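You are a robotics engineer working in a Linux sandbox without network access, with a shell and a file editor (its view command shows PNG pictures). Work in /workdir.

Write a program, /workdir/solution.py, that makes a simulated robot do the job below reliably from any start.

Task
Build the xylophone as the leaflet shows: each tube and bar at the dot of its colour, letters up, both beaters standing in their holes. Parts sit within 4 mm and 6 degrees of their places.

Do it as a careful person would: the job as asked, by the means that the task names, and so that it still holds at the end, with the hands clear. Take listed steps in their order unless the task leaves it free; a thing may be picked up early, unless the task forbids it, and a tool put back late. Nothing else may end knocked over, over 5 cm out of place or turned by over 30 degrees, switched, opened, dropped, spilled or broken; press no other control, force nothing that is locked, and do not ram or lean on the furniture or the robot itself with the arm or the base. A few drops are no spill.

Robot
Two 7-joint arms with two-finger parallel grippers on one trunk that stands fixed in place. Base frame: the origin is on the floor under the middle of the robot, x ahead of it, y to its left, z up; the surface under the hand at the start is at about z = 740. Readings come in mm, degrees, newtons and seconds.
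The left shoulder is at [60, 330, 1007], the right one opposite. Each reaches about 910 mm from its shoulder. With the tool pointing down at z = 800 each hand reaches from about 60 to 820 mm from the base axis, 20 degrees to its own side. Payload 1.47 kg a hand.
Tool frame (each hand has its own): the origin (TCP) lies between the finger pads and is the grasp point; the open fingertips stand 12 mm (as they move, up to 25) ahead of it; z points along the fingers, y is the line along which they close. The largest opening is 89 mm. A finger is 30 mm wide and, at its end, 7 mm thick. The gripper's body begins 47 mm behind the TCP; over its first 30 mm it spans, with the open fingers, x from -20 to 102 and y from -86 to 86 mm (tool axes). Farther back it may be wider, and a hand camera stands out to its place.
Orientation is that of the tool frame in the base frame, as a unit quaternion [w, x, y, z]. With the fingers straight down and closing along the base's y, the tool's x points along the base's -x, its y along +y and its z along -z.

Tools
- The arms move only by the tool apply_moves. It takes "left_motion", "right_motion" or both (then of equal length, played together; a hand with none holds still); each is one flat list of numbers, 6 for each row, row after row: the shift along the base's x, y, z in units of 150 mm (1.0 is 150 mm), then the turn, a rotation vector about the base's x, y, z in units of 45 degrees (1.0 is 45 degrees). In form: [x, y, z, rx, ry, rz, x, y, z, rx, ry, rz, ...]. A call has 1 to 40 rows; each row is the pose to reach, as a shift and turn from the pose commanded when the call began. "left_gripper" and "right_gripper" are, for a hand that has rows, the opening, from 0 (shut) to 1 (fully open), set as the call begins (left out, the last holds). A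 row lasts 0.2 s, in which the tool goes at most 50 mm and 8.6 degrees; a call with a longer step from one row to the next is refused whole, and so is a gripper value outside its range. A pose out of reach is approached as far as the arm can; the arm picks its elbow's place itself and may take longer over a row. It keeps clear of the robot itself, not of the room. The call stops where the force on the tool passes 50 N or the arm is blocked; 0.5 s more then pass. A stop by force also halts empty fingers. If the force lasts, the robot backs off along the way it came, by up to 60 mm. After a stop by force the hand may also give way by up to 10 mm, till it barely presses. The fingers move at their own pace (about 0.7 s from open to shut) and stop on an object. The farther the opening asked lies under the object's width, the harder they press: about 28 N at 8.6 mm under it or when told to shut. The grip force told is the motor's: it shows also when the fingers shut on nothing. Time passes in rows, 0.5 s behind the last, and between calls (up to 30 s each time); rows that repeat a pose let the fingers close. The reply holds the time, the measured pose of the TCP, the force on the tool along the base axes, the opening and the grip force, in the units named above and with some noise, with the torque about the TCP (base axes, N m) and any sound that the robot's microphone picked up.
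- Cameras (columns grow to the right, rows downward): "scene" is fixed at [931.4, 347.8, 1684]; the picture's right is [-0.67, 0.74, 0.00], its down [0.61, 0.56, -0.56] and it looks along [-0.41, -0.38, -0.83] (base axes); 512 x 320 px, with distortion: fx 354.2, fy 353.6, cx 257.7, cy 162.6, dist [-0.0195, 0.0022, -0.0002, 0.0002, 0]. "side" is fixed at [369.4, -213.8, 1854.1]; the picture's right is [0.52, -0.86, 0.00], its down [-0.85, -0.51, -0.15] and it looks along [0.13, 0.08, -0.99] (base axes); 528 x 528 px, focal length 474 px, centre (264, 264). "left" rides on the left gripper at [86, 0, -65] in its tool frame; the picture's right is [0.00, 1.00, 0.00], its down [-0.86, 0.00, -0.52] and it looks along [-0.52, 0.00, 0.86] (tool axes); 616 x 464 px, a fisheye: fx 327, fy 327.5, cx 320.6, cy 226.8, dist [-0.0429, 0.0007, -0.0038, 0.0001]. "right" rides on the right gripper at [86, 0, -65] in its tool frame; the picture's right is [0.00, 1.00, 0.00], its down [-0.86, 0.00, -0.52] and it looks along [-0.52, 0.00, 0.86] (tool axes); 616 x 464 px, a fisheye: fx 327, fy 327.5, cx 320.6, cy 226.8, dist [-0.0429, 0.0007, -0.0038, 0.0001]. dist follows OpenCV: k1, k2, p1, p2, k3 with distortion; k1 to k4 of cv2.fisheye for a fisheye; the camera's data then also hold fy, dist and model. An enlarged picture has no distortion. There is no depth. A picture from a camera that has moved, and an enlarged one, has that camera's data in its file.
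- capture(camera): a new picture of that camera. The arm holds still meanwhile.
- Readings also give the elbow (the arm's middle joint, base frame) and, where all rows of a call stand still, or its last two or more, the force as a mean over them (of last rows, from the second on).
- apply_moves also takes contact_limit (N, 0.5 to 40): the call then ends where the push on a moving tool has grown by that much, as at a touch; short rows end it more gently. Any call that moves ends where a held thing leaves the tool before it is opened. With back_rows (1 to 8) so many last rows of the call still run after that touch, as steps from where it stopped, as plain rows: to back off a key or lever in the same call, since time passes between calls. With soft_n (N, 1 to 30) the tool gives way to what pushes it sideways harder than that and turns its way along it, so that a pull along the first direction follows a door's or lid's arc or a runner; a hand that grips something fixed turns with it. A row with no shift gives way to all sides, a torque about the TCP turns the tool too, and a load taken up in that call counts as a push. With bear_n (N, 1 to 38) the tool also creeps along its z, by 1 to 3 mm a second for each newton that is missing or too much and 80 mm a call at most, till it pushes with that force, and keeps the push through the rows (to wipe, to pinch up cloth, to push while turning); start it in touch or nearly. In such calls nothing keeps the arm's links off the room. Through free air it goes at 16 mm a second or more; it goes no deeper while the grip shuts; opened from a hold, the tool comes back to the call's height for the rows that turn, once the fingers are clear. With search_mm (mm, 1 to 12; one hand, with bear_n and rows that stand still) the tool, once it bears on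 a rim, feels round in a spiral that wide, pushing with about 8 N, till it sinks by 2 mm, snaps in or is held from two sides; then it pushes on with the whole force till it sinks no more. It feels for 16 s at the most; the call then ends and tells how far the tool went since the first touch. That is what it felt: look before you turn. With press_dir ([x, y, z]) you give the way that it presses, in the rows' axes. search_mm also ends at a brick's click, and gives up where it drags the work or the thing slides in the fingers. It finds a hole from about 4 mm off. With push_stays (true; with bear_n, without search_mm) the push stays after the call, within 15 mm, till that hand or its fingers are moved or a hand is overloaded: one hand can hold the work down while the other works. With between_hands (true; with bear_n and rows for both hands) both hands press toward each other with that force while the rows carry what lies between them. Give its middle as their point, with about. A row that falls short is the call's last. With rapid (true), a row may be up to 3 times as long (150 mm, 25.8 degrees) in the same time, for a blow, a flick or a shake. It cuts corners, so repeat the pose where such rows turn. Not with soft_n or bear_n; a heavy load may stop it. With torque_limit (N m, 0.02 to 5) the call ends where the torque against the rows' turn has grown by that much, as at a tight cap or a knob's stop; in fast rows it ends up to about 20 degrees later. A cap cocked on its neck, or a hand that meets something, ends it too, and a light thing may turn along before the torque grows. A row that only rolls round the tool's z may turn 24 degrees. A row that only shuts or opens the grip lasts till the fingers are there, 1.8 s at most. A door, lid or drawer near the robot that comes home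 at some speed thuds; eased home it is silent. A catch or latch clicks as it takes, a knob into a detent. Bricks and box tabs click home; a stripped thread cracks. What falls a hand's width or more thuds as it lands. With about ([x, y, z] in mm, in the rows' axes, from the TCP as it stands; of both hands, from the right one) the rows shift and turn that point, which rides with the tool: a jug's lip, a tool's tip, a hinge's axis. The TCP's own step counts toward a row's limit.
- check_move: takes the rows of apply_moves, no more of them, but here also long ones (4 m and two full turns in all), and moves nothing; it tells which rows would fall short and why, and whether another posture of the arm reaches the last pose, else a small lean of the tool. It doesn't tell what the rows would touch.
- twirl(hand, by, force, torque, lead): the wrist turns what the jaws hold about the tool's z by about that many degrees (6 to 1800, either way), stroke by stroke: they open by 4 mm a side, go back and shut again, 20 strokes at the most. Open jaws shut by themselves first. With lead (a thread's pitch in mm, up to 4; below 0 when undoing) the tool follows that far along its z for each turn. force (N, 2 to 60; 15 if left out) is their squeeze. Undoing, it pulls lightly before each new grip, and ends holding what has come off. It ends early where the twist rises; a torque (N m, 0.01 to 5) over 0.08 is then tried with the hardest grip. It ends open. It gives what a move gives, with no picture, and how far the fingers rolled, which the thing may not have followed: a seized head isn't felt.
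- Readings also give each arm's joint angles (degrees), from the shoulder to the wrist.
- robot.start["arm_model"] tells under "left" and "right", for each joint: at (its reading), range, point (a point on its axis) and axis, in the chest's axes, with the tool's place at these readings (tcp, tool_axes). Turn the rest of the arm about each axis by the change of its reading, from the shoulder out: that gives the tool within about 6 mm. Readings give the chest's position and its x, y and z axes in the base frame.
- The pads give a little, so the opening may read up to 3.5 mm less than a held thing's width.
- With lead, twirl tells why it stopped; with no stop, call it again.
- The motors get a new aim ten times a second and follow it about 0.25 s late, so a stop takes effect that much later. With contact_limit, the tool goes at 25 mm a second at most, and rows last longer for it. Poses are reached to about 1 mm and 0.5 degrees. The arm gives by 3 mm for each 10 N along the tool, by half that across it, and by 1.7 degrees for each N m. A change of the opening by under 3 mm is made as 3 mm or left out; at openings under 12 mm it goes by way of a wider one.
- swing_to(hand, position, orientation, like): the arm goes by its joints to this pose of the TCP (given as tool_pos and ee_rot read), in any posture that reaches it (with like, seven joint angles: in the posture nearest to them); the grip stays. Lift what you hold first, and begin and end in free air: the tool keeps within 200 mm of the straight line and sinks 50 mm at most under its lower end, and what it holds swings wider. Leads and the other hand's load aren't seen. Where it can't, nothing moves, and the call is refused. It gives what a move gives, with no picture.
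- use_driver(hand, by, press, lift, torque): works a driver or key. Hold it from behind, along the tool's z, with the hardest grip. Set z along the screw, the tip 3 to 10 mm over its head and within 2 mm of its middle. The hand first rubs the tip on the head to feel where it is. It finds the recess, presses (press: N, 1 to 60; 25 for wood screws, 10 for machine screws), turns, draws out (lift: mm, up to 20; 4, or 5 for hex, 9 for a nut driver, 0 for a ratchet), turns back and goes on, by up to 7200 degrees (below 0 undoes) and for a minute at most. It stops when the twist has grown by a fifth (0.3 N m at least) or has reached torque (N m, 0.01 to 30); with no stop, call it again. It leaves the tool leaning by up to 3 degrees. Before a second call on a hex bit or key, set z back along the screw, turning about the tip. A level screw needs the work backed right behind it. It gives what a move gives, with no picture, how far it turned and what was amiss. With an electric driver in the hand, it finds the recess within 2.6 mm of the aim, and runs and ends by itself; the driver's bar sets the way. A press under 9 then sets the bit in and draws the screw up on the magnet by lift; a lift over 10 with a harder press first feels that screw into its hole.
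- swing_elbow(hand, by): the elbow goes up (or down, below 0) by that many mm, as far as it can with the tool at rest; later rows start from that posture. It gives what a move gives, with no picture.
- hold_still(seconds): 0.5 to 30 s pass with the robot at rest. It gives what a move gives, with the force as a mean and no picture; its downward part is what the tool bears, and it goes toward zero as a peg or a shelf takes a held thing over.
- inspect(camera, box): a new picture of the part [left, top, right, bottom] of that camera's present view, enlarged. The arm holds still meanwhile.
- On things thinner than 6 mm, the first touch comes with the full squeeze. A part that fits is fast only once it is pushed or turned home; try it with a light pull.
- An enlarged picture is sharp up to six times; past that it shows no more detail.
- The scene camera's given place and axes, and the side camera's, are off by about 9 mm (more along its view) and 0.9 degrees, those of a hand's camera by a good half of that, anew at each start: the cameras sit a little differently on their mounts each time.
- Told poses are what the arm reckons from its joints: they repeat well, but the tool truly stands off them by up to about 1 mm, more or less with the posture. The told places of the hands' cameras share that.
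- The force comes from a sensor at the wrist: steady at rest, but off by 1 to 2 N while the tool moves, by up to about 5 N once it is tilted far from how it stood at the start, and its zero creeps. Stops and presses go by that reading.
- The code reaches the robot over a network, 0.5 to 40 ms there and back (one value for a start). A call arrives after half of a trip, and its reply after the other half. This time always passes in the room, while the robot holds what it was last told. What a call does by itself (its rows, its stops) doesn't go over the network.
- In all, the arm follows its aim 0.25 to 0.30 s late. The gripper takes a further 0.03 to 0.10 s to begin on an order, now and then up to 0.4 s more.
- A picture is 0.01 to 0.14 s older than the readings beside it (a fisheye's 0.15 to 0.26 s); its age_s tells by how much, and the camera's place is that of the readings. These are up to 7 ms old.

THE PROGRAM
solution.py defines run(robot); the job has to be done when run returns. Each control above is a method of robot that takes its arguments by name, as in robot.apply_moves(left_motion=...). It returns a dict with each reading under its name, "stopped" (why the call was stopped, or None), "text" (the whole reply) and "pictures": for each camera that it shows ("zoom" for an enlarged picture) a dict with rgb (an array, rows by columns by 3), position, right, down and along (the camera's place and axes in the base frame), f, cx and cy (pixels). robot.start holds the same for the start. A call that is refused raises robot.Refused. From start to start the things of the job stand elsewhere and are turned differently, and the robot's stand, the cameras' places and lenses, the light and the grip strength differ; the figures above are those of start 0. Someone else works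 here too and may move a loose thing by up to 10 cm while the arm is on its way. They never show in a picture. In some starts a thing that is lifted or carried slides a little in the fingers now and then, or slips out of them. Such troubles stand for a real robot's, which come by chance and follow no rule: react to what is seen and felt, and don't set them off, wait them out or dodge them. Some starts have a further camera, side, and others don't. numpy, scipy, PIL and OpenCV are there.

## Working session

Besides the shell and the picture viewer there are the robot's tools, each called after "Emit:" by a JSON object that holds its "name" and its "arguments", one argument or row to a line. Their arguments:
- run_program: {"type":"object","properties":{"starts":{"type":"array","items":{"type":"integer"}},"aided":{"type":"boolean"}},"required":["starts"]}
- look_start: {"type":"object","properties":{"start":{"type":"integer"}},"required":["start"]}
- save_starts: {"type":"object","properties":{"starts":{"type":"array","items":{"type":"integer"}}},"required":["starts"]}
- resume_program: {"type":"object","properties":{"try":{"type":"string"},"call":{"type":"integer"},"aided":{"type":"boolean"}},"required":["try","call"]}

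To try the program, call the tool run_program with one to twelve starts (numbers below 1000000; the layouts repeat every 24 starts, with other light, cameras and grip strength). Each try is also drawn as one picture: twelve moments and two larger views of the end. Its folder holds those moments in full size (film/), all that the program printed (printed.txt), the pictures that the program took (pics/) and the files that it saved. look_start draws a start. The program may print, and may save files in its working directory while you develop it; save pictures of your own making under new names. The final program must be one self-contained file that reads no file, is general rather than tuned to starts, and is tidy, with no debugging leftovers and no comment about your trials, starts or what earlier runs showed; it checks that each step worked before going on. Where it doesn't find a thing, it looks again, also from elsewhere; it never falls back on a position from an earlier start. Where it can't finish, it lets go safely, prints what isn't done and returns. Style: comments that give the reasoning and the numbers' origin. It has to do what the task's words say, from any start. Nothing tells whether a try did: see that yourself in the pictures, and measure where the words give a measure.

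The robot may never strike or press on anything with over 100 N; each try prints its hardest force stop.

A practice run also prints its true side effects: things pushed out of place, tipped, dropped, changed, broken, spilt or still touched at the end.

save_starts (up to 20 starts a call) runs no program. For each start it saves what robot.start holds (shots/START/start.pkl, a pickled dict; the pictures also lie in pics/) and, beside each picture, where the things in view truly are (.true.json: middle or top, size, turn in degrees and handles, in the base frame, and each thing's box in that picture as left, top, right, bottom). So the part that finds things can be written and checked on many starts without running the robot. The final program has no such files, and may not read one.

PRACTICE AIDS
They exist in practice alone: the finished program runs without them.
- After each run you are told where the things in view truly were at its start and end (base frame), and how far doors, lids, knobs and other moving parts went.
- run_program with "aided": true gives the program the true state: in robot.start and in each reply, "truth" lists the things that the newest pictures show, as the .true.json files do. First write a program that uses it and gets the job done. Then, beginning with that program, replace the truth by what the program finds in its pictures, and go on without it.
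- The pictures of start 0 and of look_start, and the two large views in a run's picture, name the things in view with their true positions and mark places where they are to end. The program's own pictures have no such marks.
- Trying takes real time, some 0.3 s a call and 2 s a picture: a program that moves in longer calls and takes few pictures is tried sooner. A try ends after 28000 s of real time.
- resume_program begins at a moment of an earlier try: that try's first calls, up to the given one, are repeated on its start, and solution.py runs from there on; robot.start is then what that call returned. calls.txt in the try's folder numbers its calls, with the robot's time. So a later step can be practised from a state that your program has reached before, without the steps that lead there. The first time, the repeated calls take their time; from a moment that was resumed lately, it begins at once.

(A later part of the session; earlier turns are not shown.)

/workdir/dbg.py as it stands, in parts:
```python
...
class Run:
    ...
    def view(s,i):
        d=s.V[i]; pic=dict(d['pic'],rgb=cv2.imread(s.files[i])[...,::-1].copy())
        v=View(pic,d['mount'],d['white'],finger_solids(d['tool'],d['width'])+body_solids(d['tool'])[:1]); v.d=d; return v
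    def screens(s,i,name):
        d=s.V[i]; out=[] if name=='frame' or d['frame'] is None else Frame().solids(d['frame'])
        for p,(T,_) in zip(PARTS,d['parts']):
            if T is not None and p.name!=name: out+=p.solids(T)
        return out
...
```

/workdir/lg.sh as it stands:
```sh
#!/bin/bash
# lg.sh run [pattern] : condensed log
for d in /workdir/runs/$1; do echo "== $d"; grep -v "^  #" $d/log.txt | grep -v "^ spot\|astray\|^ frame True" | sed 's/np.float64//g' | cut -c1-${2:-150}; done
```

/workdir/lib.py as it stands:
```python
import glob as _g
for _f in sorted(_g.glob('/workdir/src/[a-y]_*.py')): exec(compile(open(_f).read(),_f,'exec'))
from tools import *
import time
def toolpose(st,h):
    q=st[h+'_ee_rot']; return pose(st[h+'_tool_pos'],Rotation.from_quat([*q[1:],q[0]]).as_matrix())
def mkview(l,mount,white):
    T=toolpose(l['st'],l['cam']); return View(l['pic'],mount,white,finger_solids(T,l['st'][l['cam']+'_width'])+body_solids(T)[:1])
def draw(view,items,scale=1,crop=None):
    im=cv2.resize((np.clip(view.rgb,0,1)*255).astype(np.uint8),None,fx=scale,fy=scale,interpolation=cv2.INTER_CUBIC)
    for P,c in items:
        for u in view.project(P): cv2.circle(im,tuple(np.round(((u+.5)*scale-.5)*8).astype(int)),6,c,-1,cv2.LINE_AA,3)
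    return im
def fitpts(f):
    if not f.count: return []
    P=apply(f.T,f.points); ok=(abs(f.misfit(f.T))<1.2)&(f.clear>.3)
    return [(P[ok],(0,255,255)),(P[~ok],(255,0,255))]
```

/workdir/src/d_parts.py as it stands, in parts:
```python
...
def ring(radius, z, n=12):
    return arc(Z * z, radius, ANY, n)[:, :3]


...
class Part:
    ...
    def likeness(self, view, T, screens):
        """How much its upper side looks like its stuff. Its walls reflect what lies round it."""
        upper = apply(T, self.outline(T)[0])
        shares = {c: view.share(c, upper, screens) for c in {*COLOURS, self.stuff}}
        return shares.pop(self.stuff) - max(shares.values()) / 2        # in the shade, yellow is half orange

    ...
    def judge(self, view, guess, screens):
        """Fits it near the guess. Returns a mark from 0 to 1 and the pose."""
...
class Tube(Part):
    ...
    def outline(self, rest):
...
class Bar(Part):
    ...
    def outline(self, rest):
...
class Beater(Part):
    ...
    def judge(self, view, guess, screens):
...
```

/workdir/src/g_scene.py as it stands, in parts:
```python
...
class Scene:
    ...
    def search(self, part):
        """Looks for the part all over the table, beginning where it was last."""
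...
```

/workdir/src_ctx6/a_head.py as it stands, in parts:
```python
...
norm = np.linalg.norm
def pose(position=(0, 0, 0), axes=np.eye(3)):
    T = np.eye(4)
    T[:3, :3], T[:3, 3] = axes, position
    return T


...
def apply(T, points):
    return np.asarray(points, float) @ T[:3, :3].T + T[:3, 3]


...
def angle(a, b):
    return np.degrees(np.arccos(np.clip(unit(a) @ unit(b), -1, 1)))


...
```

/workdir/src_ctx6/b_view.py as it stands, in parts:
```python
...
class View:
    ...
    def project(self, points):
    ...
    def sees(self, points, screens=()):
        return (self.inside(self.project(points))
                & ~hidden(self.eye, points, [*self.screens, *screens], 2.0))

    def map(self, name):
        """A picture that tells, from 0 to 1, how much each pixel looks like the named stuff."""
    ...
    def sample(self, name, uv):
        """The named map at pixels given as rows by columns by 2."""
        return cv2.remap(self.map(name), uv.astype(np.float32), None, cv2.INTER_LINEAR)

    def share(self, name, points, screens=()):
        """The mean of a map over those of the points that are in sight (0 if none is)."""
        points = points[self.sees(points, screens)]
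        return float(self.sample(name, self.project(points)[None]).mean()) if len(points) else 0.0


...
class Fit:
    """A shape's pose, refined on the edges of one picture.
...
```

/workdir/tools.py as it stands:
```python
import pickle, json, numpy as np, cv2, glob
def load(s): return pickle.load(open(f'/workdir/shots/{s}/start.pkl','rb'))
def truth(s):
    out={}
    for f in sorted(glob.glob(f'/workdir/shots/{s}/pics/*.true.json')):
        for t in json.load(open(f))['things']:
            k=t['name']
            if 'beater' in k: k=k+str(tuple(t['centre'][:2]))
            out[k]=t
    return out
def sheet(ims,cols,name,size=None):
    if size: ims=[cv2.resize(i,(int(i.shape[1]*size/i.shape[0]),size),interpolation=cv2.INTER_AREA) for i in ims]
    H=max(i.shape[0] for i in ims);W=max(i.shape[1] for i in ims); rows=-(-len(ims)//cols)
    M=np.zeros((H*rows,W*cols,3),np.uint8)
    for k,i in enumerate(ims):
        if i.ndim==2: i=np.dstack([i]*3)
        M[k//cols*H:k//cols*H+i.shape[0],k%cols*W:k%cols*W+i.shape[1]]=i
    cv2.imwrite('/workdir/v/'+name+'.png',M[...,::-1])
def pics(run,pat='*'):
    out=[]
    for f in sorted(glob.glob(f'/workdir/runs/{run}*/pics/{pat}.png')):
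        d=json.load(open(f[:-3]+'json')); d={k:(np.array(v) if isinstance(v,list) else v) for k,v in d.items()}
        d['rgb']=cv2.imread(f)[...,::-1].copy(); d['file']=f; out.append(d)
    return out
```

```bash
cd /workdir; ./lg.sh 019_start71 170 | sed -n 1,75p; sed -n 100,135p runs/019_start71/log.txt | cut -c1-220
```

```text
== /workdir/runs/019_start71
CAL right [-1.04 -0.92 -2.47 0.07 0.43 0.33] frame [669.3 -29.4 838] -179.7
CAL left [4.94 -0.69 -6.36 -0.07 0.25 -0.23] frame [669.8 -29.3 838] -179.8
BOARD ('[755.2 234.5]', (-0.1), 1.0, 101)
INSTALL red tube call 65 cpu 54
 close v17 1.0 [684 275 830] err[-1 0 -1] tilt0/0
 PICK 3.2 l az-60 tilt33 lean-0 open 49 direct
 grip v18 1.00/83 best1.00 [-0.8 0.6 -1.3 0.3 0.9 0.2] err[0 0 1] tilt1/1
 grip v19 0.99/81 best0.99 [0.1 0.1 -0.2 0 0.1 0] err[-1 1 0] tilt0/0
 peck in az-29 tilt32 lean0
 let go [807 -29 857] tilt 0
 CHECK-NO v20 red tube 1.0 [-0.7 -1.8 4.6 0 0.1 0] err[1 0 4] tilt0/0
SETBACK #85 it isn't seen in its place
 CHECK v22 red tube 1.0 [-0.4 -0.1 0.8 -1.1 -0.7 0] err[0 -1 1] tilt1/0
 close v22 1.0 [808 -29 852] err[0 0 0] tilt0/0
INSTALL orange tube call 94 cpu 57
 close v23 0.98 [598 118 819] err[-1 1 2] tilt0/0
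 PICK 2.3 l az-75 tilt33 lean-0 open 49 direct
   TEXT ['heard: thud']
INJECT at [705 19 989]
SETBACK #104 injected drop
 SPOT v25 orange tube 0.86 [673 101 757] err[0 2 -7] tilt89/100
 close v26 1.0 [670 99 756] err[-1 0 -1] tilt99/100
 close v27 0.97 [669 98 757] err[-2 0 2] tilt102/100
 PICK 9.8 l az-95 tilt44 lean-11 open 49 STAGE
 grip v28 0.22/89 best0.76 [10.3 0.4 -4 -0.7 -70.3 0.3] err[-1 0 1] tilt70/70
 let go [585 220 832] tilt 0
 close v29 1.0 [585 221 832] err[0 1 1] tilt0/0
 PICK 2.4 l az-75 tilt33 lean-0 open 49 direct
 grip v30 0.92/82 best0.92 [0.5 0.3 0.4 0 0 0] err[0 1 1] tilt0/0
 grip v31 0.88/82 best0.88 [0 0 0 0 0 0] err[0 1 1] tilt0/1
 peck in az-59 tilt33 lean0
 let go [762 -29 857] tilt 0
 frame False 0.64 298 [0 0 0 0 0 0]
 CHECK-NO v32 orange tube 0.96 [1.7 -1.9 6.6 -0.2 0.6 0] err[1 -1 5] tilt1/0
SETBACK #146 it isn't seen in its place
 CHECK v34 orange tube 0.92 [0.4 -0.2 0.2 -0.2 0 0] err[0 0 -2] tilt0/0
 close v34 0.92 [761 -29 851] err[-1 0 -2] tilt0/0
INSTALL yellow tube call 155 cpu 109
 close v35 0.97 [535 91 810] err[0 0 2] tilt0/0
 PICK 2.0 l az-90 tilt33 lean-0 open 49 direct
 grip v36 1.00/86 best1.00 [-0.4 0.4 0.6 -0.1 0 -0.1] err[1 1 1] tilt0/1
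 grip v37 0.95/84 best0.95 [0 0 0 0 0 0] err[0 0 1] tilt0/1
 peck in az-75 tilt33 lean-0
 let go [716 -30 858] tilt 0
 CHECK v38 yellow tube 1.0 [0.3 -0.8 0.9 -0.3 0.1 0] err[0 0 1] tilt0/0
INSTALL green tube call 174 cpu 110
 close v39 0.97 [514 330 798] err[-1 1 0] tilt0/0
 PICK 2.0 l az-75 tilt33 lean-0 open 49 direct
SETBACK #181 the left arm was stopped: stopped in row 4 (left hand): the held thing left the tool
 SPOT v41 green tube 0.87 [517 329 799] err[0 0 1] tilt0/0
 close v42 0.92 [517 329 799] err[0 0 1] tilt0/0
 close v43 0.99 [517 329 798] err[0 0 1] tilt0/0
 PICK 2.3 l az60 tilt33 lean-0 open 49 direct
INJECT at [600 119 911]
SETBACK #203 injected drop
 SPOT v45 green tube 1.0 [590 162 803] err[0 1 -9] tilt0/0
 close v46 1.0 [590 161 812] err[1 0 -1] tilt0/0
 close v47 1.0 [589 161 812] err[-1 0 0] tilt0/0
 PICK 1.9 l az-75 tilt33 lean0 open 49 direct
 grip v48 0.99/87 best0.99 [0.8 0.3 -0.3 0 -0.1 0] err[0 1 1] tilt0/0
 grip v49 1.00/89 best1.00 [0.3 0.1 -0.3 0.1 -0.1 0] err[-1 0 1] tilt0/0
 peck in az-75 tilt33 lean0
 let go [670 -29 860] tilt 0
 CHECK v50 green tube 1.0 [0.3 -0.3 0.4 -0.2 -0.8 0] err[1 0 2] tilt1/0
INSTALL blue tube call 234 cpu 116
 close v51 0.97 [639 331 791] err[0 0 0] tilt0/0
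 PICK 2.2 l az-60 tilt33 lean-0 open 49 direct
INJECT at [629 189 888]
SETBACK #244 injected drop
 SPOT v53 blue tube 1.0 [635 226 797] err[1 1 -9] tilt0/0
 close v54 1.0 [634 225 806] err[0 0 -1] tilt0/0
 close v55 1.0 [634 224 807] err[0 -1 0] tilt0/0
 PICK 2.1 l az45 tilt33 lean-0 open 49 direct
SETBACK #262 the fingers shut to 0 mm, not 33
  #73 l apply n22  [765.8, 60.0, 996.3] F [-0.4, 0.2, -0.8] w 32.8 q [16, 36, 3, 73, 12, 40, -26] t 149.0 
  #74 l apply n7  [796.6, -22.9, 985.5] F [-0.4, 0.1, -0.5] w 32.8 q [26, 54, -3, 46, 6, 46, -7] t 150.9 
  #75 VIEW 18
 grip v18 1.00/83 best1.00 [-0.8 0.6 -1.3 0.3 0.9 0.2] err[0 0 1] tilt1/1
 frame True 0.96 179 [0.02 0.21 0.34 -0.01 -0.01 -0.01]
  #76 l apply n6  [803.6, -25.1, 945.3] F [-0.6, 0.3, -1.1] w 32.8 q [26, 59, -2, 43, 6, 45, -7] t 152.8 
  #77 VIEW 19
 grip v19 0.99/81 best0.99 [0.1 0.1 -0.2 0 0.1 0] err[-1 1 0] tilt0/0
 frame True 0.94 137 [-0.22 0.49 -0.86 0 0.04 0.07]
  #78 l apply n2  [803.1, -24.5, 942.0] F [-0.7, 0.2, -0.7] w 32.8 q [26, 59, -2, 43, 6, 45, -7] t 153.9 
  #79 l apply n2  [802.7, -24.1, 937.2] F [-0.3, 0.1, -0.7] w 32.8 q [25, 58, -2, 46, 6, 43, -8] t 155.0 
  #80 l apply n9 {'contact_limit': 5} [802.8, -24.6, 927.0] F [-0.5, 0.0, -0.7] w 32.8 q [26, 58, -2, 46, 6, 42, -7] t 157.3 
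 peck in az-29 tilt32 lean0
  #81 l apply n16 {'contact_limit': 6} [802.5, -25.2, 868.0] F [-0.5, 0.2, -0.6] w 32.8 q [26, 61, -2, 51, 6, 35, -8] t 161.0 
  #82 l apply n3 {'left_gripper': 0.45} [802.5, -25.2, 868.1] F [-0.6, 0.0, -0.2] w 40.2 q [26, 61, -2, 51, 6, 35, -8] t 162.4 
  #83 l apply n4  [802.9, -24.6, 895.7] F [-0.3, 0.1, -0.2] w 40.2 q [26, 60, -2, 49, 6, 38, -7] t 163.7 
  #84 l apply n2  [803.0, -24.8, 926.7] F [-0.5, 0.0, 0.5] w 40.2 q [26, 58, -2, 46, 6, 42, -7] t 164.7 
 let go [807 -29 857] tilt 0
  #85 VIEW 20
 frame True 0.72 142 [1.64 0.72 0.77 0.02 -0.05 -0.09]
 CHECK-NO v20 red tube 1.0 [-0.7 -1.8 4.6 0 0.1 0] err[1 0 4] tilt0/0
SETBACK #85 it isn't seen in its place
  #86 l apply n3 {'left_gripper': 0.52} [802.8, -24.8, 925.2] F [-0.3, 0.1, 0.0] w 46.0 q [26, 59, -2, 46, 6, 42, -7] t 166.1 
  #87 l apply n3  [793.9, -19.9, 985.3] F [-0.6, 0.1, -0.6] w 46.0 q [26, 54, -2, 45, 5, 48, -6] t 167.4 
  #88 l apply n2  [789.5, -17.9, 1013.6] F [-0.4, 0.4, -0.4] w 46.0 q [26, 52, -2, 43, 5, 52, -6] t 168.5 
  #89 l swing n0  [636.5, -8.6, 1018.8] F [-0.4, 0.0, -0.1] w 46.0 q [-5, 21, 41, 98, -24, 35, 15] t 170.5 
  #90 l apply n2 {'left_gripper': 1.0} [637.3, -6.8, 1017.4] F [-0.3, 0.1, -0.2] w 88.9 q [-5, 21, 41, 98, -24, 35, 15] t 172.0 
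  #91 VIEW 21
 frame True 0.95 546 [-0.98 -1.67 0.51 -0.03 -0.02 0.05]
  #92 l swing n0  [793.7, -20.5, 1013.2] F [-0.1, 0.3, 0.0] w 88.9 q [24, 53, 0, 41, 2, 51, -5] t 174.0 
  #93 l apply n4 {'left_gripper': 0.55} [801.1, -26.3, 927.6] F [-0.5, 0.2, -0.3] w 48.8 q [24, 57, 1, 50, 2, 39, -6] t 176.2 
  #94 VIEW 22
 frame True 0.94 133 [-0.16 0.43 -0.23 0.01 0.01 -0.02]
 CHECK v22 red tube 1.0 [-0.4 -0.1 0.8 -1.1 -0.7 0] err[0 -1 1] tilt1/0
 close v22 1.0 [808 -29 852] err[0 0 0] tilt0/0
INSTALL orange tube call 94 cpu 57
```

```bash
cd /workdir; ./lg.sh 019_start62 170 | sed -n 10,90p
```

```text
 peck in az-81 tilt33 lean-0
 let go [523 55 858] tilt 0
 CHECK v20 red tube 0.98 [0 0.3 0.6 0 -1.4 0] err[0 1 1] tilt1/0
INSTALL orange tube call 84 cpu 129
 close v21 0.91 [683 344 821] err[-1 0 0] tilt0/0
 PICK 2.5 l az-60 tilt33 lean0 open 49 direct
INJECT at [663 310 884]
SETBACK #94 injected drop
 SPOT v23 orange tube 0.64 [582 160 873] err[-74 -203 70] tilt59/0
 close v24 0.32 False 
 SPOT v23 orange tube 0.62 [526 20 849] err[-153 -297 92] tilt132/0
 close v25 0.61 [435 8 755] err[-248 -373 -14] tilt111/0
 close v26 0.53 False 
 SPOT v27 orange tube 0.62 [624 106 842] err[-57 -212 87] tilt135/0
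 close v28 0.3 False 
 SPOT v27 orange tube 0.58 [636 110 848] err[-38 -209 91] tilt133/0
 SPOT v29 orange tube 0.91 [685 350 817] err[0 5 -4] tilt0/0
 close v30 0.31 False 
 SPOT v29 orange tube 0.77 [965 -7 751] err[260 -338 -2] tilt141/0
 close v31 0.64 [952 1 749] err[260 -339 4] tilt167/0
 close v32 0.72 [962 6 760] err[260 -335 11] tilt153/0
SETBACK #136 no hand has room and reach to take it
 SPOT v34 orange tube 0.31 [792 37 934] err[107 -308 113] tilt0/0
 SPOT v35 orange tube 0.62 [603 14 864] err[-112 -329 105] tilt128/0
 close v36 0.26 False 
 SPOT v35 orange tube 0.37 [560 17 838] err[-125 -328 94] tilt180/0
 SPOT v37 orange tube 0.85 [685 350 817] err[-1 5 -4] tilt0/0
 close v38 0.33 False 
 SPOT v37 orange tube 0.71 [685 339 835] err[0 -6 13] tilt0/0
 close v39 0.28 False 
 SPOT v40 orange tube 0.66 [620 -71 880] err[-28 -414 85] tilt71/0
 close v41 0.61 [543 -124 756] err[-142 -507 -22] tilt98/0
 close v42 0.29 False 
 SPOT v40 orange tube 0.59 [782 -78 854] err[61 -425 84] tilt109/0
 SPOT v43 orange tube 0.55 [597 118 853] err[-70 -204 94] tilt129/0
 SPOT v44 orange tube 0.55 [436 -115 788] err[-249 -426 -13] tilt62/0
 SPOT v45 orange tube 0.49 [713 -388 783] err[28 -733 38] tilt180/0
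 SPOT v46 orange tube 0.65 [708 367 785] err[44 50 -15] tilt65/0
 close v47 0.57 False 
 SPOT v46 orange tube 0.53 [699 376 794] err[22 -6 4] tilt79/0
 SPOT v48 orange tube 0.63 [499 -19 793] err[-148 -367 2] tilt77/0
 close v49 0.68 [450 -102 758] err[-273 -446 -17] tilt102/0
 close v50 0.46 False 
 SPOT v48 orange tube 0.55 [435 -187 766] err[-250 -570 -17] tilt90/0
 SPOT v51 orange tube 0.75 [517 642 756] err[-168 260 -16] tilt107/0
 close v52 0.67 [516 646 756] err[-169 262 -24] tilt94/0
 close v53 0.69 [517 728 756] err[-168 345 -26] tilt91/0
 close v54 0.64 [516 727 756] err[-169 344 -25] tilt92/0
 SPOT v51 orange tube 0.67 [574 128 780] err[-149 -213 -5] tilt87/0
 close v55 0.57 False 
 SPOT v56 orange tube 0.61 [605 -389 756] err[-47 -733 -8] tilt120/0
 close v57 0.65 [639 -386 754] err[-12 -732 -11] tilt118/0
 close v58 0.63 [680 -383 755] err[30 -728 -12] tilt115/0
 close v59 0.53 False 
 SPOT v56 orange tube 0.57 [625 -387 768] err[-60 -732 24] tilt180/0
 SPOT v60 orange tube 0.64 [611 -117 755] err[-75 -498 -14] tilt110/0
 close v61 0.52 False 
 SPOT v60 orange tube 0.59 [703 307 857] err[14 -29 37] tilt15/0
 SPOT v62 orange tube 0.82 [781 121 849] err[67 -212 88] tilt126/0
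 close v63 0.6 [619 110 856] err[-34 -235 95] tilt125/0
 close v64 0.52 False 
 SPOT v62 orange tube 0.61 [715 130 854] err[68 -219 71] tilt91/0
 close v65 0.66 [668 104 854] err[-55 -236 73] tilt94/0
 close v66 0.47 False 
 SPOT v67 orange tube 0.58 [822 -377 762] err[176 -719 -20] tilt92/0
 SPOT v68 orange tube 0.79 [692 354 792] err[12 12 47] tilt171/0
 close v69 0.58 False 
 SPOT v68 orange tube 0.56 [671 355 767] err[5 -24 -15] tilt91/0
SETBACK #286 it wasn't found
INSTALL yellow tube call 286 cpu 1098
 close v70 0.96 [692 223 811] err[1 1 3] tilt0/0
 PICK 2.2 l az45 tilt33 lean0 open 49 direct
 grip v71 0.99/85 best0.99 [-0.6 1 0.9 0 -0.1 0] err[1 0 1] tilt0/1
 grip v72 1.00/85 best1.00 [0 -0.2 0.3 0 -0.1 0] err[1 0 2] tilt0/0
 peck in az39 tilt33 lean-0
 let go [614 44 855] tilt 0
 CHECK v73 yellow tube 1.0 [-0.7 0.5 1.7 0.4 0 0] err[1 0 2] tilt0/0
INSTALL green tube call 305 cpu 1104
 close v74 1.0 [615 425 800] err[0 0 -2] tilt0/0
 PICK 2.9 l az75 tilt24 lean0 open 49 direct
 grip v75 0.74/103 best0.76 [2.3 0.8 -1.9 0 0 0] err[1 0 0] tilt0/0
```

```bash
cd /workdir; export OMP_NUM_THREADS=1; python3 dbg.py 019_start62 23: 29: 30: 37: 38: 39: && echo ok; grep -n "VIEW 30" -B4 -A8 runs/019_start62/log.txt | cut -c1-200
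```

```text
ok
191-  #125 VIEW 29
192- SPOT v29 orange tube 0.91 [685 350 817] err[0 5 -4] tilt0/0
193-  #126 l swing n0  [627.4, 348.6, 1013.4] F [0.7, -1.0, 0.7] w 88.7 q [-70, -9, 68, 130, 28, 14, -21] t 417.1 
194-  #127 l apply n5 {'left_gripper': 1.0} [627.2, 348.6, 890.7] F [0.5, -1.0, 1.0] w 88.7 q [-149, -14, 156, 127, 78, -2, -67] t 418.8 
195:  #128 VIEW 30
196- spot v30 yellow tube 0.8 [691 223 808] err[1 1 0] tilt0/0
197- spot v30 orange tube 0.31 [592 332 818] err[-93 -13 -4] tilt0/0
198- close v30 0.31 False 
199- SPOT v29 orange tube 0.77 [965 -7 751] err[260 -338 -2] tilt141/0
200-  #129 l apply n5  [626.9, 348.1, 1014.3] F [0.4, -0.6, 0.8] w 88.7 q [-73, -11, 71, 130, 30, 15, -22] t 450.4 
201-  #130 l swing n0  [848.5, 41.6, 1013.7] F [0.4, -0.6, 0.3] w 88.7 q [20, 55, 0, 42, 0, 41, 0] t 453.1 
202-  #131 l apply n5 {'left_gripper': 1.0} [862.2, 37.8, 893.6] F [0.4, -0.7, 0.4] w 88.7 q [19, 65, 0, 44, 0, 30, 0] t 454.7 
203-  #132 VIEW 31
```

View /workdir/v/a.png

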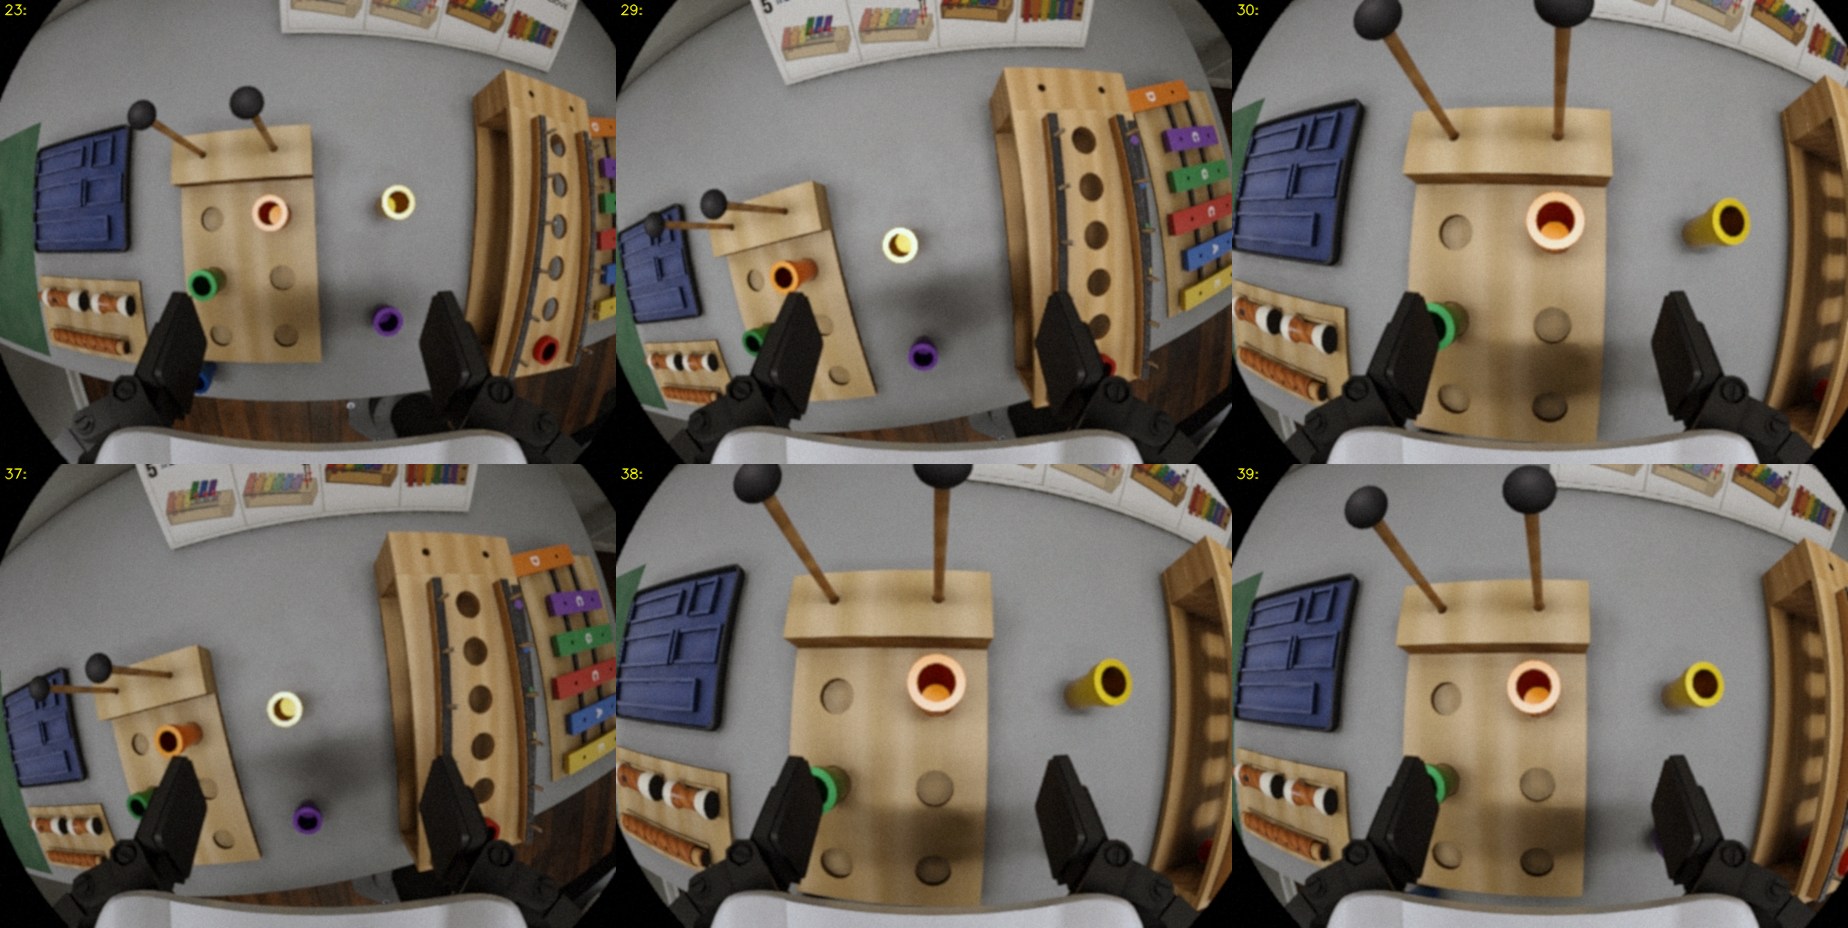

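```bash
cd /workdir; export OMP_NUM_THREADS=1; cat > t28.py <<'E'
from dbg import *
r=Run('019_start62'); T=pose((685,345,821))
p=BY['orange tube']
for i in (23,29,30,37,38,39):
    v=r.view(i); f=Fit(v,p,T,[10,10,3,.3,.3,1],5)
    uv=v.project(apply(f.T,ring(14,0)))
    h=v.sample('hsv',uv[None])[0]
    print(i,round(f.support,2),f.T[:3,3].round(),'ang',round(angle(v.eye-T[:3,3],Z)),np.median(h,0).round(2),'orange',v.share('orange',apply(f.T,ring(14,0))), 'like',round(p.likeness(v,f.T,[]),2), 'p80',np.percentile(v.map('hsv')[...,2],[80,95,99]).round(2))
E
python3 t28.py; ls runs | tail -40
```

```text
23 0.77 [685. 347. 822.] ang 9 [27.85  0.25  0.92] orange 0.0 like -0.08 p80 [0.56 0.67 0.72]
29 0.8 [685. 347. 821.] ang 28 [33.44  0.68  0.88] orange 0.8759985566139221 like 0.88 p80 [0.61 0.73 0.77]
30 0.81 [685. 345. 822.] ang 10 [35.28  0.2   0.94] orange 0.0 like -0.11 p80 [0.62 0.75 0.8 ]
37 0.82 [685. 347. 822.] ang 28 [33.52  0.68  0.78] orange 0.8563511371612549 like 0.86 p80 [0.55 0.65 0.69]
38 0.77 [685. 346. 823.] ang 10 [30.83  0.24  0.94] orange 0.0 like -0.09 p80 [0.59 0.71 0.76]
39 0.81 [685. 346. 822.] ang 10 [31.01  0.23  0.94] orange 0.0 like -0.09 p80 [0.6  0.72 0.77]
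007_start3
008_start0
009_start0
010_start1
010_start12
010_start4
010_start8
011_start8
012_start1
012_start8
013_start1
014_start2
014_start5
014_start6
014_start7
015_start6
016_start24
016_start25
016_start30
016_start34
016_start35
016_start39
016_start45
016_start47
017_start26
017_start36
017_start37
017_start38
017_start43
017_start59
018_start42
018_start44
018_start58
018_start61
018_start62
018_start71
019_start44
019_start58
019_start62
019_start71
```

```bash
cd /workdir; export OMP_NUM_THREADS=1; cat > t29.py <<'E'
from dbg import *
import re
rows=[]
for d in sorted(glob.glob('runs/01[4-9]*')):
    name=os.path.basename(d)
    try: r=Run(name)
    except Exception as e: continue
    for l in open(d+'/log.txt'):
        m=re.match(r' (SPOT|spot) v(\d+) (orange \w+) ([\d.]+) \[([-\d ]+)\] ?(err\[([-\d ]+)\])?',l)
        if not m or float(m[4])<0.6: continue
        i=int(m[2]); p=BY[m[3]]; pos=np.array(m[5].split(),float)
        fs=[f for f in r.F if f[0]==i and f[1]==m[3] and norm(f[2][:2,3]-pos[:2])<12]
        if not fs: continue
        T=max(fs,key=lambda f:f[3])[2]; v=r.view(i)
        P=apply(T,p.outline(T)[0]); P=P[v.sees(P)]
        if not len(P): continue
        h=np.median(v.sample('hsv',v.project(P)[None])[0],0); p80=np.percentile(v.map('hsv')[...,2],80)
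        err=norm(np.array(m[7].split(),float)) if m[7] else -1
        print(name,i,m[3],m[4],pos,'err %.0f'%err,'hue %.0f sat %.2f val %.2f bright %.2f'%(h[0],h[1],h[2],h[2]/p80))
E
python3 t29.py > o1.txt; wc -l o1.txt; sort -k17 -n o1.txt | awk '{print}' | sed 's/_start/_/' | awk '{print $NF, $0}' | sort -n | cut -d' ' -f2- | awk 'NR<=70 || NR%6==0' | cut -c1-110
```

```text
207 o1.txt
017_38 125 orange bar 0.75 [ 807. -419.  884.] err -1 hue 24 sat 0.60 val 0.15 bright 0.19
019_62 56 orange tube 0.61 [ 605. -389.  756.] err 735 hue 24 sat 0.72 val 0.10 bright 0.25
017_38 130 orange bar 0.74 [ 602. -391.  752.] err -1 hue 24 sat 0.60 val 0.18 bright 0.26
016_47 108 orange bar 0.78 [519. 195. 850.] err -1 hue 25 sat 0.63 val 0.19 bright 0.27
018_71 60 orange bar 0.61 [ 403. -287.  795.] err -1 hue 24 sat 0.65 val 0.12 bright 0.27
016_25 53 orange bar 0.73 [ 824. -468.  766.] err -1 hue 22 sat 0.60 val 0.18 bright 0.29
016_25 56 orange bar 0.72 [ 818. -459.  797.] err -1 hue 22 sat 0.58 val 0.19 bright 0.29
019_62 57 orange tube 0.65 [ 639. -386.  754.] err 732 hue 22 sat 0.72 val 0.12 bright 0.29
019_62 25 orange tube 0.61 [435.   8. 755.] err 448 hue 24 sat 0.59 val 0.17 bright 0.31
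017_38 6 orange bar 0.75 [ 636. -384.  747.] err -1 hue 24 sat 0.61 val 0.22 bright 0.32
018_71 64 orange bar 0.79 [569. 116. 907.] err -1 hue 27 sat 0.67 val 0.16 bright 0.33
016_47 109 orange bar 0.81 [628.  75. 853.] err -1 hue 31 sat 0.67 val 0.18 bright 0.34
019_62 58 orange tube 0.63 [ 680. -383.  755.] err 729 hue 24 sat 0.65 val 0.13 bright 0.34
017_38 128 orange bar 0.86 [ 662. -374.  768.] err -1 hue 24 sat 0.65 val 0.24 bright 0.35
017_38 128 orange bar 0.86 [ 679. -376.  791.] err -1 hue 23 sat 0.65 val 0.24 bright 0.35
019_58 81 orange bar 0.64 [730.  13. 761.] err 162 hue 30 sat 0.71 val 0.26 bright 0.35
019_62 6 orange bar 0.74 [ 625. -388.  750.] err 296 hue 24 sat 0.69 val 0.15 bright 0.35
018_71 55 orange bar 0.69 [534. 220. 886.] err -1 hue 26 sat 0.59 val 0.23 bright 0.36
017_38 126 orange bar 0.74 [ 741. -402.  873.] err -1 hue 24 sat 0.64 val 0.23 bright 0.38
017_38 129 orange bar 0.67 [ 587. -386.  761.] err -1 hue 24 sat 0.60 val 0.27 bright 0.38
018_71 62 orange bar 0.67 [449. 155. 902.] err -1 hue 25 sat 0.59 val 0.23 bright 0.39
019_58 76 orange bar 0.68 [548. 122. 842.] err 117 hue 29 sat 0.72 val 0.21 bright 0.39
019_62 15 orange tube 0.66 [441. 447. 764.] err 254 hue 25 sat 0.61 val 0.23 bright 0.39
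019_58 75 orange bar 0.69 [422. 283. 811.] err 303 hue 27 sat 0.63 val 0.30 bright 0.40
019_58 75 orange bar 0.86 [444. 243. 833.] err 255 hue 27 sat 0.61 val 0.32 bright 0.43
019_62 41 orange tube 0.61 [ 543. -124.  756.] err 527 hue 34 sat 0.57 val 0.24 bright 0.43
019_62 49 orange tube 0.68 [ 450. -102.  758.] err 523 hue 25 sat 0.62 val 0.22 bright 0.43
019_62 65 orange tube 0.66 [668. 104. 854.] err 253 hue 30 sat 0.62 val 0.27 bright 0.43
018_62 15 orange tube 0.64 [436. 388. 758.] err -1 hue 25 sat 0.63 val 0.26 bright 0.44
018_71 59 orange bar 0.71 [ 370. -162.  780.] err -1 hue 25 sat 0.60 val 0.28 bright 0.45
019_62 23 orange tube 0.64 [582. 160. 873.] err 227 hue 31 sat 0.66 val 0.25 bright 0.45
018_71 59 orange bar 0.67 [416. -97. 863.] err -1 hue 25 sat 0.62 val 0.29 bright 0.47
019_62 63 orange tube 0.6 [619. 110. 856.] err 256 hue 30 sat 0.61 val 0.31 bright 0.47
018_71 57 orange bar 0.78 [591.  73. 876.] err -1 hue 30 sat 0.63 val 0.30 bright 0.49
017_26 13 orange tube 0.61 [742. 264. 756.] err -1 hue 30 sat 0.75 val 0.24 bright 0.50
018_71 56 orange bar 0.75 [577. 106. 868.] err -1 hue 29 sat 0.63 val 0.22 bright 0.51
018_71 62 orange bar 0.77 [441. 198. 836.] err -1 hue 25 sat 0.64 val 0.31 bright 0.52
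019_62 60 orange tube 0.64 [ 611. -117.  755.] err 504 hue 32 sat 0.56 val 0.31 bright 0.53
018_71 65 orange bar 0.76 [589.  66. 776.] err -1 hue 30 sat 0.64 val 0.30 bright 0.54
019_62 40 orange tube 0.66 [620. -71. 880.] err 424 hue 31 sat 0.68 val 0.27 bright 0.55
019_62 48 orange tube 0.63 [499. -19. 793.] err 396 hue 31 sat 0.70 val 0.26 bright 0.55
019_62 51 orange tube 0.67 [574. 128. 780.] err 260 hue 31 sat 0.65 val 0.24 bright 0.56
018_58 47 orange bar 0.92 [ 739. -170.  906.] err -1 hue 31 sat 0.65 val 0.40 bright 0.57
018_58 56 orange bar 0.87 [ 744. -162.  901.] err -1 hue 30 sat 0.68 val 0.41 bright 0.57
018_58 56 orange bar 0.96 [ 734. -134.  881.] err -1 hue 30 sat 0.68 val 0.41 bright 0.57
018_58 47 orange bar 0.88 [ 730. -124.  862.] err -1 hue 31 sat 0.67 val 0.41 bright 0.58
019_62 62 orange tube 0.82 [781. 121. 849.] err 239 hue 31 sat 0.58 val 0.36 bright 0.61
019_58 77 orange bar 0.83 [668. 251. 778.] err 195 hue 33 sat 0.64 val 0.44 bright 0.62
019_62 23 orange tube 0.62 [526.  20. 849.] err 347 hue 28 sat 0.68 val 0.35 bright 0.63
019_62 27 orange tube 0.62 [624. 106. 842.] err 236 hue 29 sat 0.76 val 0.36 bright 0.65
019_62 31 orange tube 0.66 [949.  10. 743.] err 421 hue 22 sat 0.74 val 0.41 bright 0.65
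018_42 13 orange tube 0.62 [330. 302. 784.] err -1 hue 28 sat 0.59 val 0.44 bright 0.66
019_62 35 orange tube 0.62 [603.  14. 864.] err 363 hue 32 sat 0.56 val 0.40 bright 0.66
019_62 32 orange tube 0.68 [963.   9. 758.] err 425 hue 22 sat 0.70 val 0.38 bright 0.67
019_62 62 orange tube 0.61 [715. 130. 854.] err 240 hue 32 sat 0.55 val 0.40 bright 0.68
019_71 25 orange tube 0.86 [673. 101. 757.] err 7 hue 24 sat 0.86 val 0.44 bright 0.70
018_62 26 orange tube 0.9 [685. 280. 767.] err -1 hue 22 sat 0.92 val 0.38 bright 0.71
017_36 6 orange bar 0.77 [ 814. -306.  770.] err -1 hue 24 sat 0.89 val 0.44 bright 0.73
017_37 6 orange bar 0.73 [ 813. -284.  768.] err -1 hue 23 sat 0.87 val 0.59 bright 0.76
019_62 29 orange tube 0.77 [965.  -7. 751.] err 426 hue 25 sat 0.73 val 0.46 bright 0.76
016_30 19 orange tube 0.97 [592. 172. 754.] err -1 hue 24 sat 0.95 val 0.44 bright 0.80
018_44 15 orange tube 0.81 [524. 443. 773.] err -1 hue 23 sat 0.65 val 0.39 bright 0.81
018_62 14 orange tube 0.76 [517. 641. 756.] err -1 hue 23 sat 0.76 val 0.36 bright 0.81
018_62 22 orange tube 0.65 [518. 653. 762.] err -1 hue 23 sat 0.76 val 0.39 bright 0.82
019_58 26 orange tube 0.94 [609. 178. 760.] err 2 hue 27 sat 0.94 val 0.56 bright 0.83
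019_58 29 orange tube 0.95 [610. 177. 761.] err 2 hue 27 sat 0.94 val 0.58 bright 0.83
018_62 23 orange tube 0.63 [518. 652. 765.] err -1 hue 22 sat 0.77 val 0.37 bright 0.84
019_58 23 orange tube 0.93 [610. 178. 759.] err 1 hue 26 sat 0.94 val 0.60 bright 0.84
016_30 24 orange tube 0.62 [475.  12. 757.] err -1 hue 24 sat 0.82 val 0.44 bright 0.85
016_34 5 orange bar 0.77 [ 783. -362.  761.] err -1 hue 26 sat 0.80 val 0.49 bright 0.85
019_44 13 orange tube 0.69 [517. 466. 762.] err 284 hue 23 sat 0.73 val 0.42 bright 0.85
019_62 54 orange tube 0.65 [516. 727. 756.] err 384 hue 23 sat 0.77 val 0.44 bright 0.93
018_61 6 orange bar 0.73 [ 814. -279.  768.] err -1 hue 26 sat 0.87 val 0.54 bright 1.00
019_58 6 orange bar 0.93 [ 794. -358.  761.] err 5 hue 29 sat 0.73 val 0.81 bright 1.01
018_62 21 orange tube 0.68 [571. 739. 805.] err -1 hue 24 sat 0.49 val 0.42 bright 1.09
017_38 143 orange bar 0.94 [ 805. -187.  755.] err -1 hue 29 sat 0.53 val 0.94 bright 1.14
017_38 77 orange bar 0.97 [ 846. -174.  756.] err -1 hue 30 sat 0.63 val 0.94 bright 1.16
017_38 81 orange bar 0.95 [ 845. -176.  755.] err -1 hue 30 sat 0.62 val 0.89 bright 1.17
016_35 128 orange bar 0.93 [560.  45. 872.] err -1 hue 28 sat 0.70 val 0.69 bright 1.18
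014_7 6 orange bar 0.93 [ 753. -319.  764.] err 3 hue 25 sat 0.60 val 0.67 bright 1.19
016_35 139 orange bar 0.91 [561.  46. 872.] err -1 hue 28 sat 0.69 val 0.76 bright 1.19
016_30 71 orange bar 0.64 [646.  61. 870.] err -1 hue 26 sat 0.62 val 0.72 bright 1.20
018_61 7 orange bar 0.97 [ 821. -283.  768.] err -1 hue 27 sat 0.65 val 0.72 bright 1.22
018_58 14 orange tube 0.99 [485. 146. 817.] err -1 hue 30 sat 0.82 val 0.63 bright 1.23
019_58 14 orange tube 0.94 [484. 146. 817.] err 2 hue 30 sat 0.81 val 0.64 bright 1.24
016_47 5 orange bar 0.95 [ 831. -306.  762.] err -1 hue 30 sat 0.74 val 0.71 bright 1.25
019_62 70 orange tube 0.87 [684. 349. 817.] err 6 hue 34 sat 0.85 val 0.86 bright 1.28
018_71 14 orange tube 0.95 [598. 116. 817.] err -1 hue 27 sat 0.82 val 0.62 bright 1.31
019_62 7 orange bar 0.96 [ 815. -159.  764.] err 2 hue 28 sat 0.70 val 0.62 bright 1.36
016_25 57 orange bar 1.0 [ 845. -374.  754.] err -1 hue 27 sat 0.62 val 0.70 bright 1.42
016_25 54 orange bar 1.0 [ 844. -374.  753.] err -1 hue 27 sat 0.62 val 0.72 bright 1.44
016_25 12 orange tube 0.93 [496. 244. 821.] err -1 hue 33 sat 0.60 val 0.88 bright 1.61
016_24 11 orange tube 1.0 [513.  97. 820.] err -1 hue 33 sat 0.58 val 0.88 bright 1.93
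```

```bash
cd /workdir; export OMP_NUM_THREADS=1; ./lg.sh 018_start58 130 | grep -n "orange bar" -A3 | head -60; python3 dbg.py 018_start58 47: 56: 019_start58 75: && echo ok
```

```text
60:INSTALL orange bar call 200 cpu 73
61- close v44 0.82 [793 -363 761] 
62- PICK 14.1 r az50 tilt44 lean-16 open 76 direct
63-SETBACK #206 the fingers shut to 0 mm, not 34
--
65: SPOT v47 orange bar 0.88 [730 -124 862] 
66- close v48 0.37 False 
67: SPOT v47 orange bar 0.92 [739 -170 906] 
68- close v49 0.51 False 
69: SPOT v50 orange bar 0.99 [808 -366 755] 
70- close v51 0.99 [809 -363 756] 
71- close v52 0.9 [810 -366 755] 
72- PICK 7.7 r az56 tilt30 lean-0 open 67 direct
--
77: SPOT v56 orange bar 0.87 [744 -162 901] 
78- close v57 0.53 False 
79: SPOT v56 orange bar 0.96 [734 -134 881] 
80- close v58 0.38 False 
81: SPOT v59 orange bar 0.98 [796 -361 758] 
82- close v60 0.98 [794 -360 756] 
83- close v61 0.99 [796 -362 756] 
84- PICK 6.7 r az-91 tilt17 lean-6 open 49 direct
--
92: CHECK v66 orange bar 0.88 [1.3 2.8 4.2 1.3 -0.9 -0.1] 
93-INSTALL yellow bar call 298 cpu 200
94- close v67 1.0 [462 -328 767] 
95- PICK 3.6 r az-90 tilt16 lean0 open 48 direct
--
178: CHECK v119 orange bar 0.85 [0.9 0.4 0.3 0.5 -0.9 -0.3] 
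179- CHECK v119 yellow bar 0.97 [0.5 0.3 0.7 -0.5 -1.2 -0.5] 
180- CHECK v120 green bar 0.97 [1.3 -0.8 -0.6 -0.2 1.1 0.5] 
181- CHECK v120 blue bar 1.0 [0.6 -0.8 -1.7 0.1 0.4 0.5] 
ok
```

```bash
cd /workdir; cat lib.py | head -30; cp -r src src_ctx7; cat > t30.py <<'E'
from dbg import *
import re,sys
# marks of logged close looks / spots for parts matching a pattern
pat=sys.argv[1]; out={}
for d in sorted(glob.glob('runs/01[6-9]*')):
    name=os.path.basename(d); r=Run(name); cur=None
    for l in open(d+'/log.txt'):
        m=re.match(r'INSTALL (.*) call',l)
        if m: cur=m[1]
        m=re.match(r' close v(\d+) ([\d.]+) \[([-\d ]+)\]',l); k='close'
        if m: i,mk,pos,pn=m[1],m[2],m[3],cur
        else:
            m=re.match(r' (SPOT|spot) v(\d+) (\w+ \w+) ([\d.]+) \[([-\d ]+)\]',l); k='spot'
            if not m: continue
            i,pn,mk,pos=m[2],m[3],m[4],m[5]
        if not re.search(pat,pn) or float(mk)<0.6: continue
        i=int(i); p=BY[pn]; pos=np.array(pos.split(),float)
        fs=[f for f in r.F if f[0]==i and f[1]==pn and norm(f[2][:3,3]-pos)<14]
        if not fs: continue
        T=max(fs,key=lambda f:f[3])[2]; v=r.view(i)
        mark,T2=p.judge(v,T,r.screens(i,pn))
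        out[(name,i,pn,k,tuple(pos))]=(mark,T2)
pickle.dump(out,open(sys.argv[2],'wb')); print(len(out))
E
export OMP_NUM_THREADS=1; time python3 t30.py orange old.pkl
```

```text
import glob as _g
for _f in sorted(_g.glob('/workdir/src/[a-y]_*.py')): exec(compile(open(_f).read(),_f,'exec'))
from tools import *
import time
def toolpose(st,h):
    q=st[h+'_ee_rot']; return pose(st[h+'_tool_pos'],Rotation.from_quat([*q[1:],q[0]]).as_matrix())
def mkview(l,mount,white):
    T=toolpose(l['st'],l['cam']); return View(l['pic'],mount,white,finger_solids(T,l['st'][l['cam']+'_width'])+body_solids(T)[:1])
def draw(view,items,scale=1,crop=None):
    im=cv2.resize((np.clip(view.rgb,0,1)*255).astype(np.uint8),None,fx=scale,fy=scale,interpolation=cv2.INTER_CUBIC)
    for P,c in items:
        for u in view.project(P): cv2.circle(im,tuple(np.round(((u+.5)*scale-.5)*8).astype(int)),6,c,-1,cv2.LINE_AA,3)
    return im
def fitpts(f):
    if not f.count: return []
    P=apply(f.T,f.points); ok=(abs(f.misfit(f.T))<1.2)&(f.clear>.3)
    return [(P[ok],(0,255,255)),(P[~ok],(255,0,255))]
401
real	0m41.516s
user	0m40.925s
sys	0m0.485s
```

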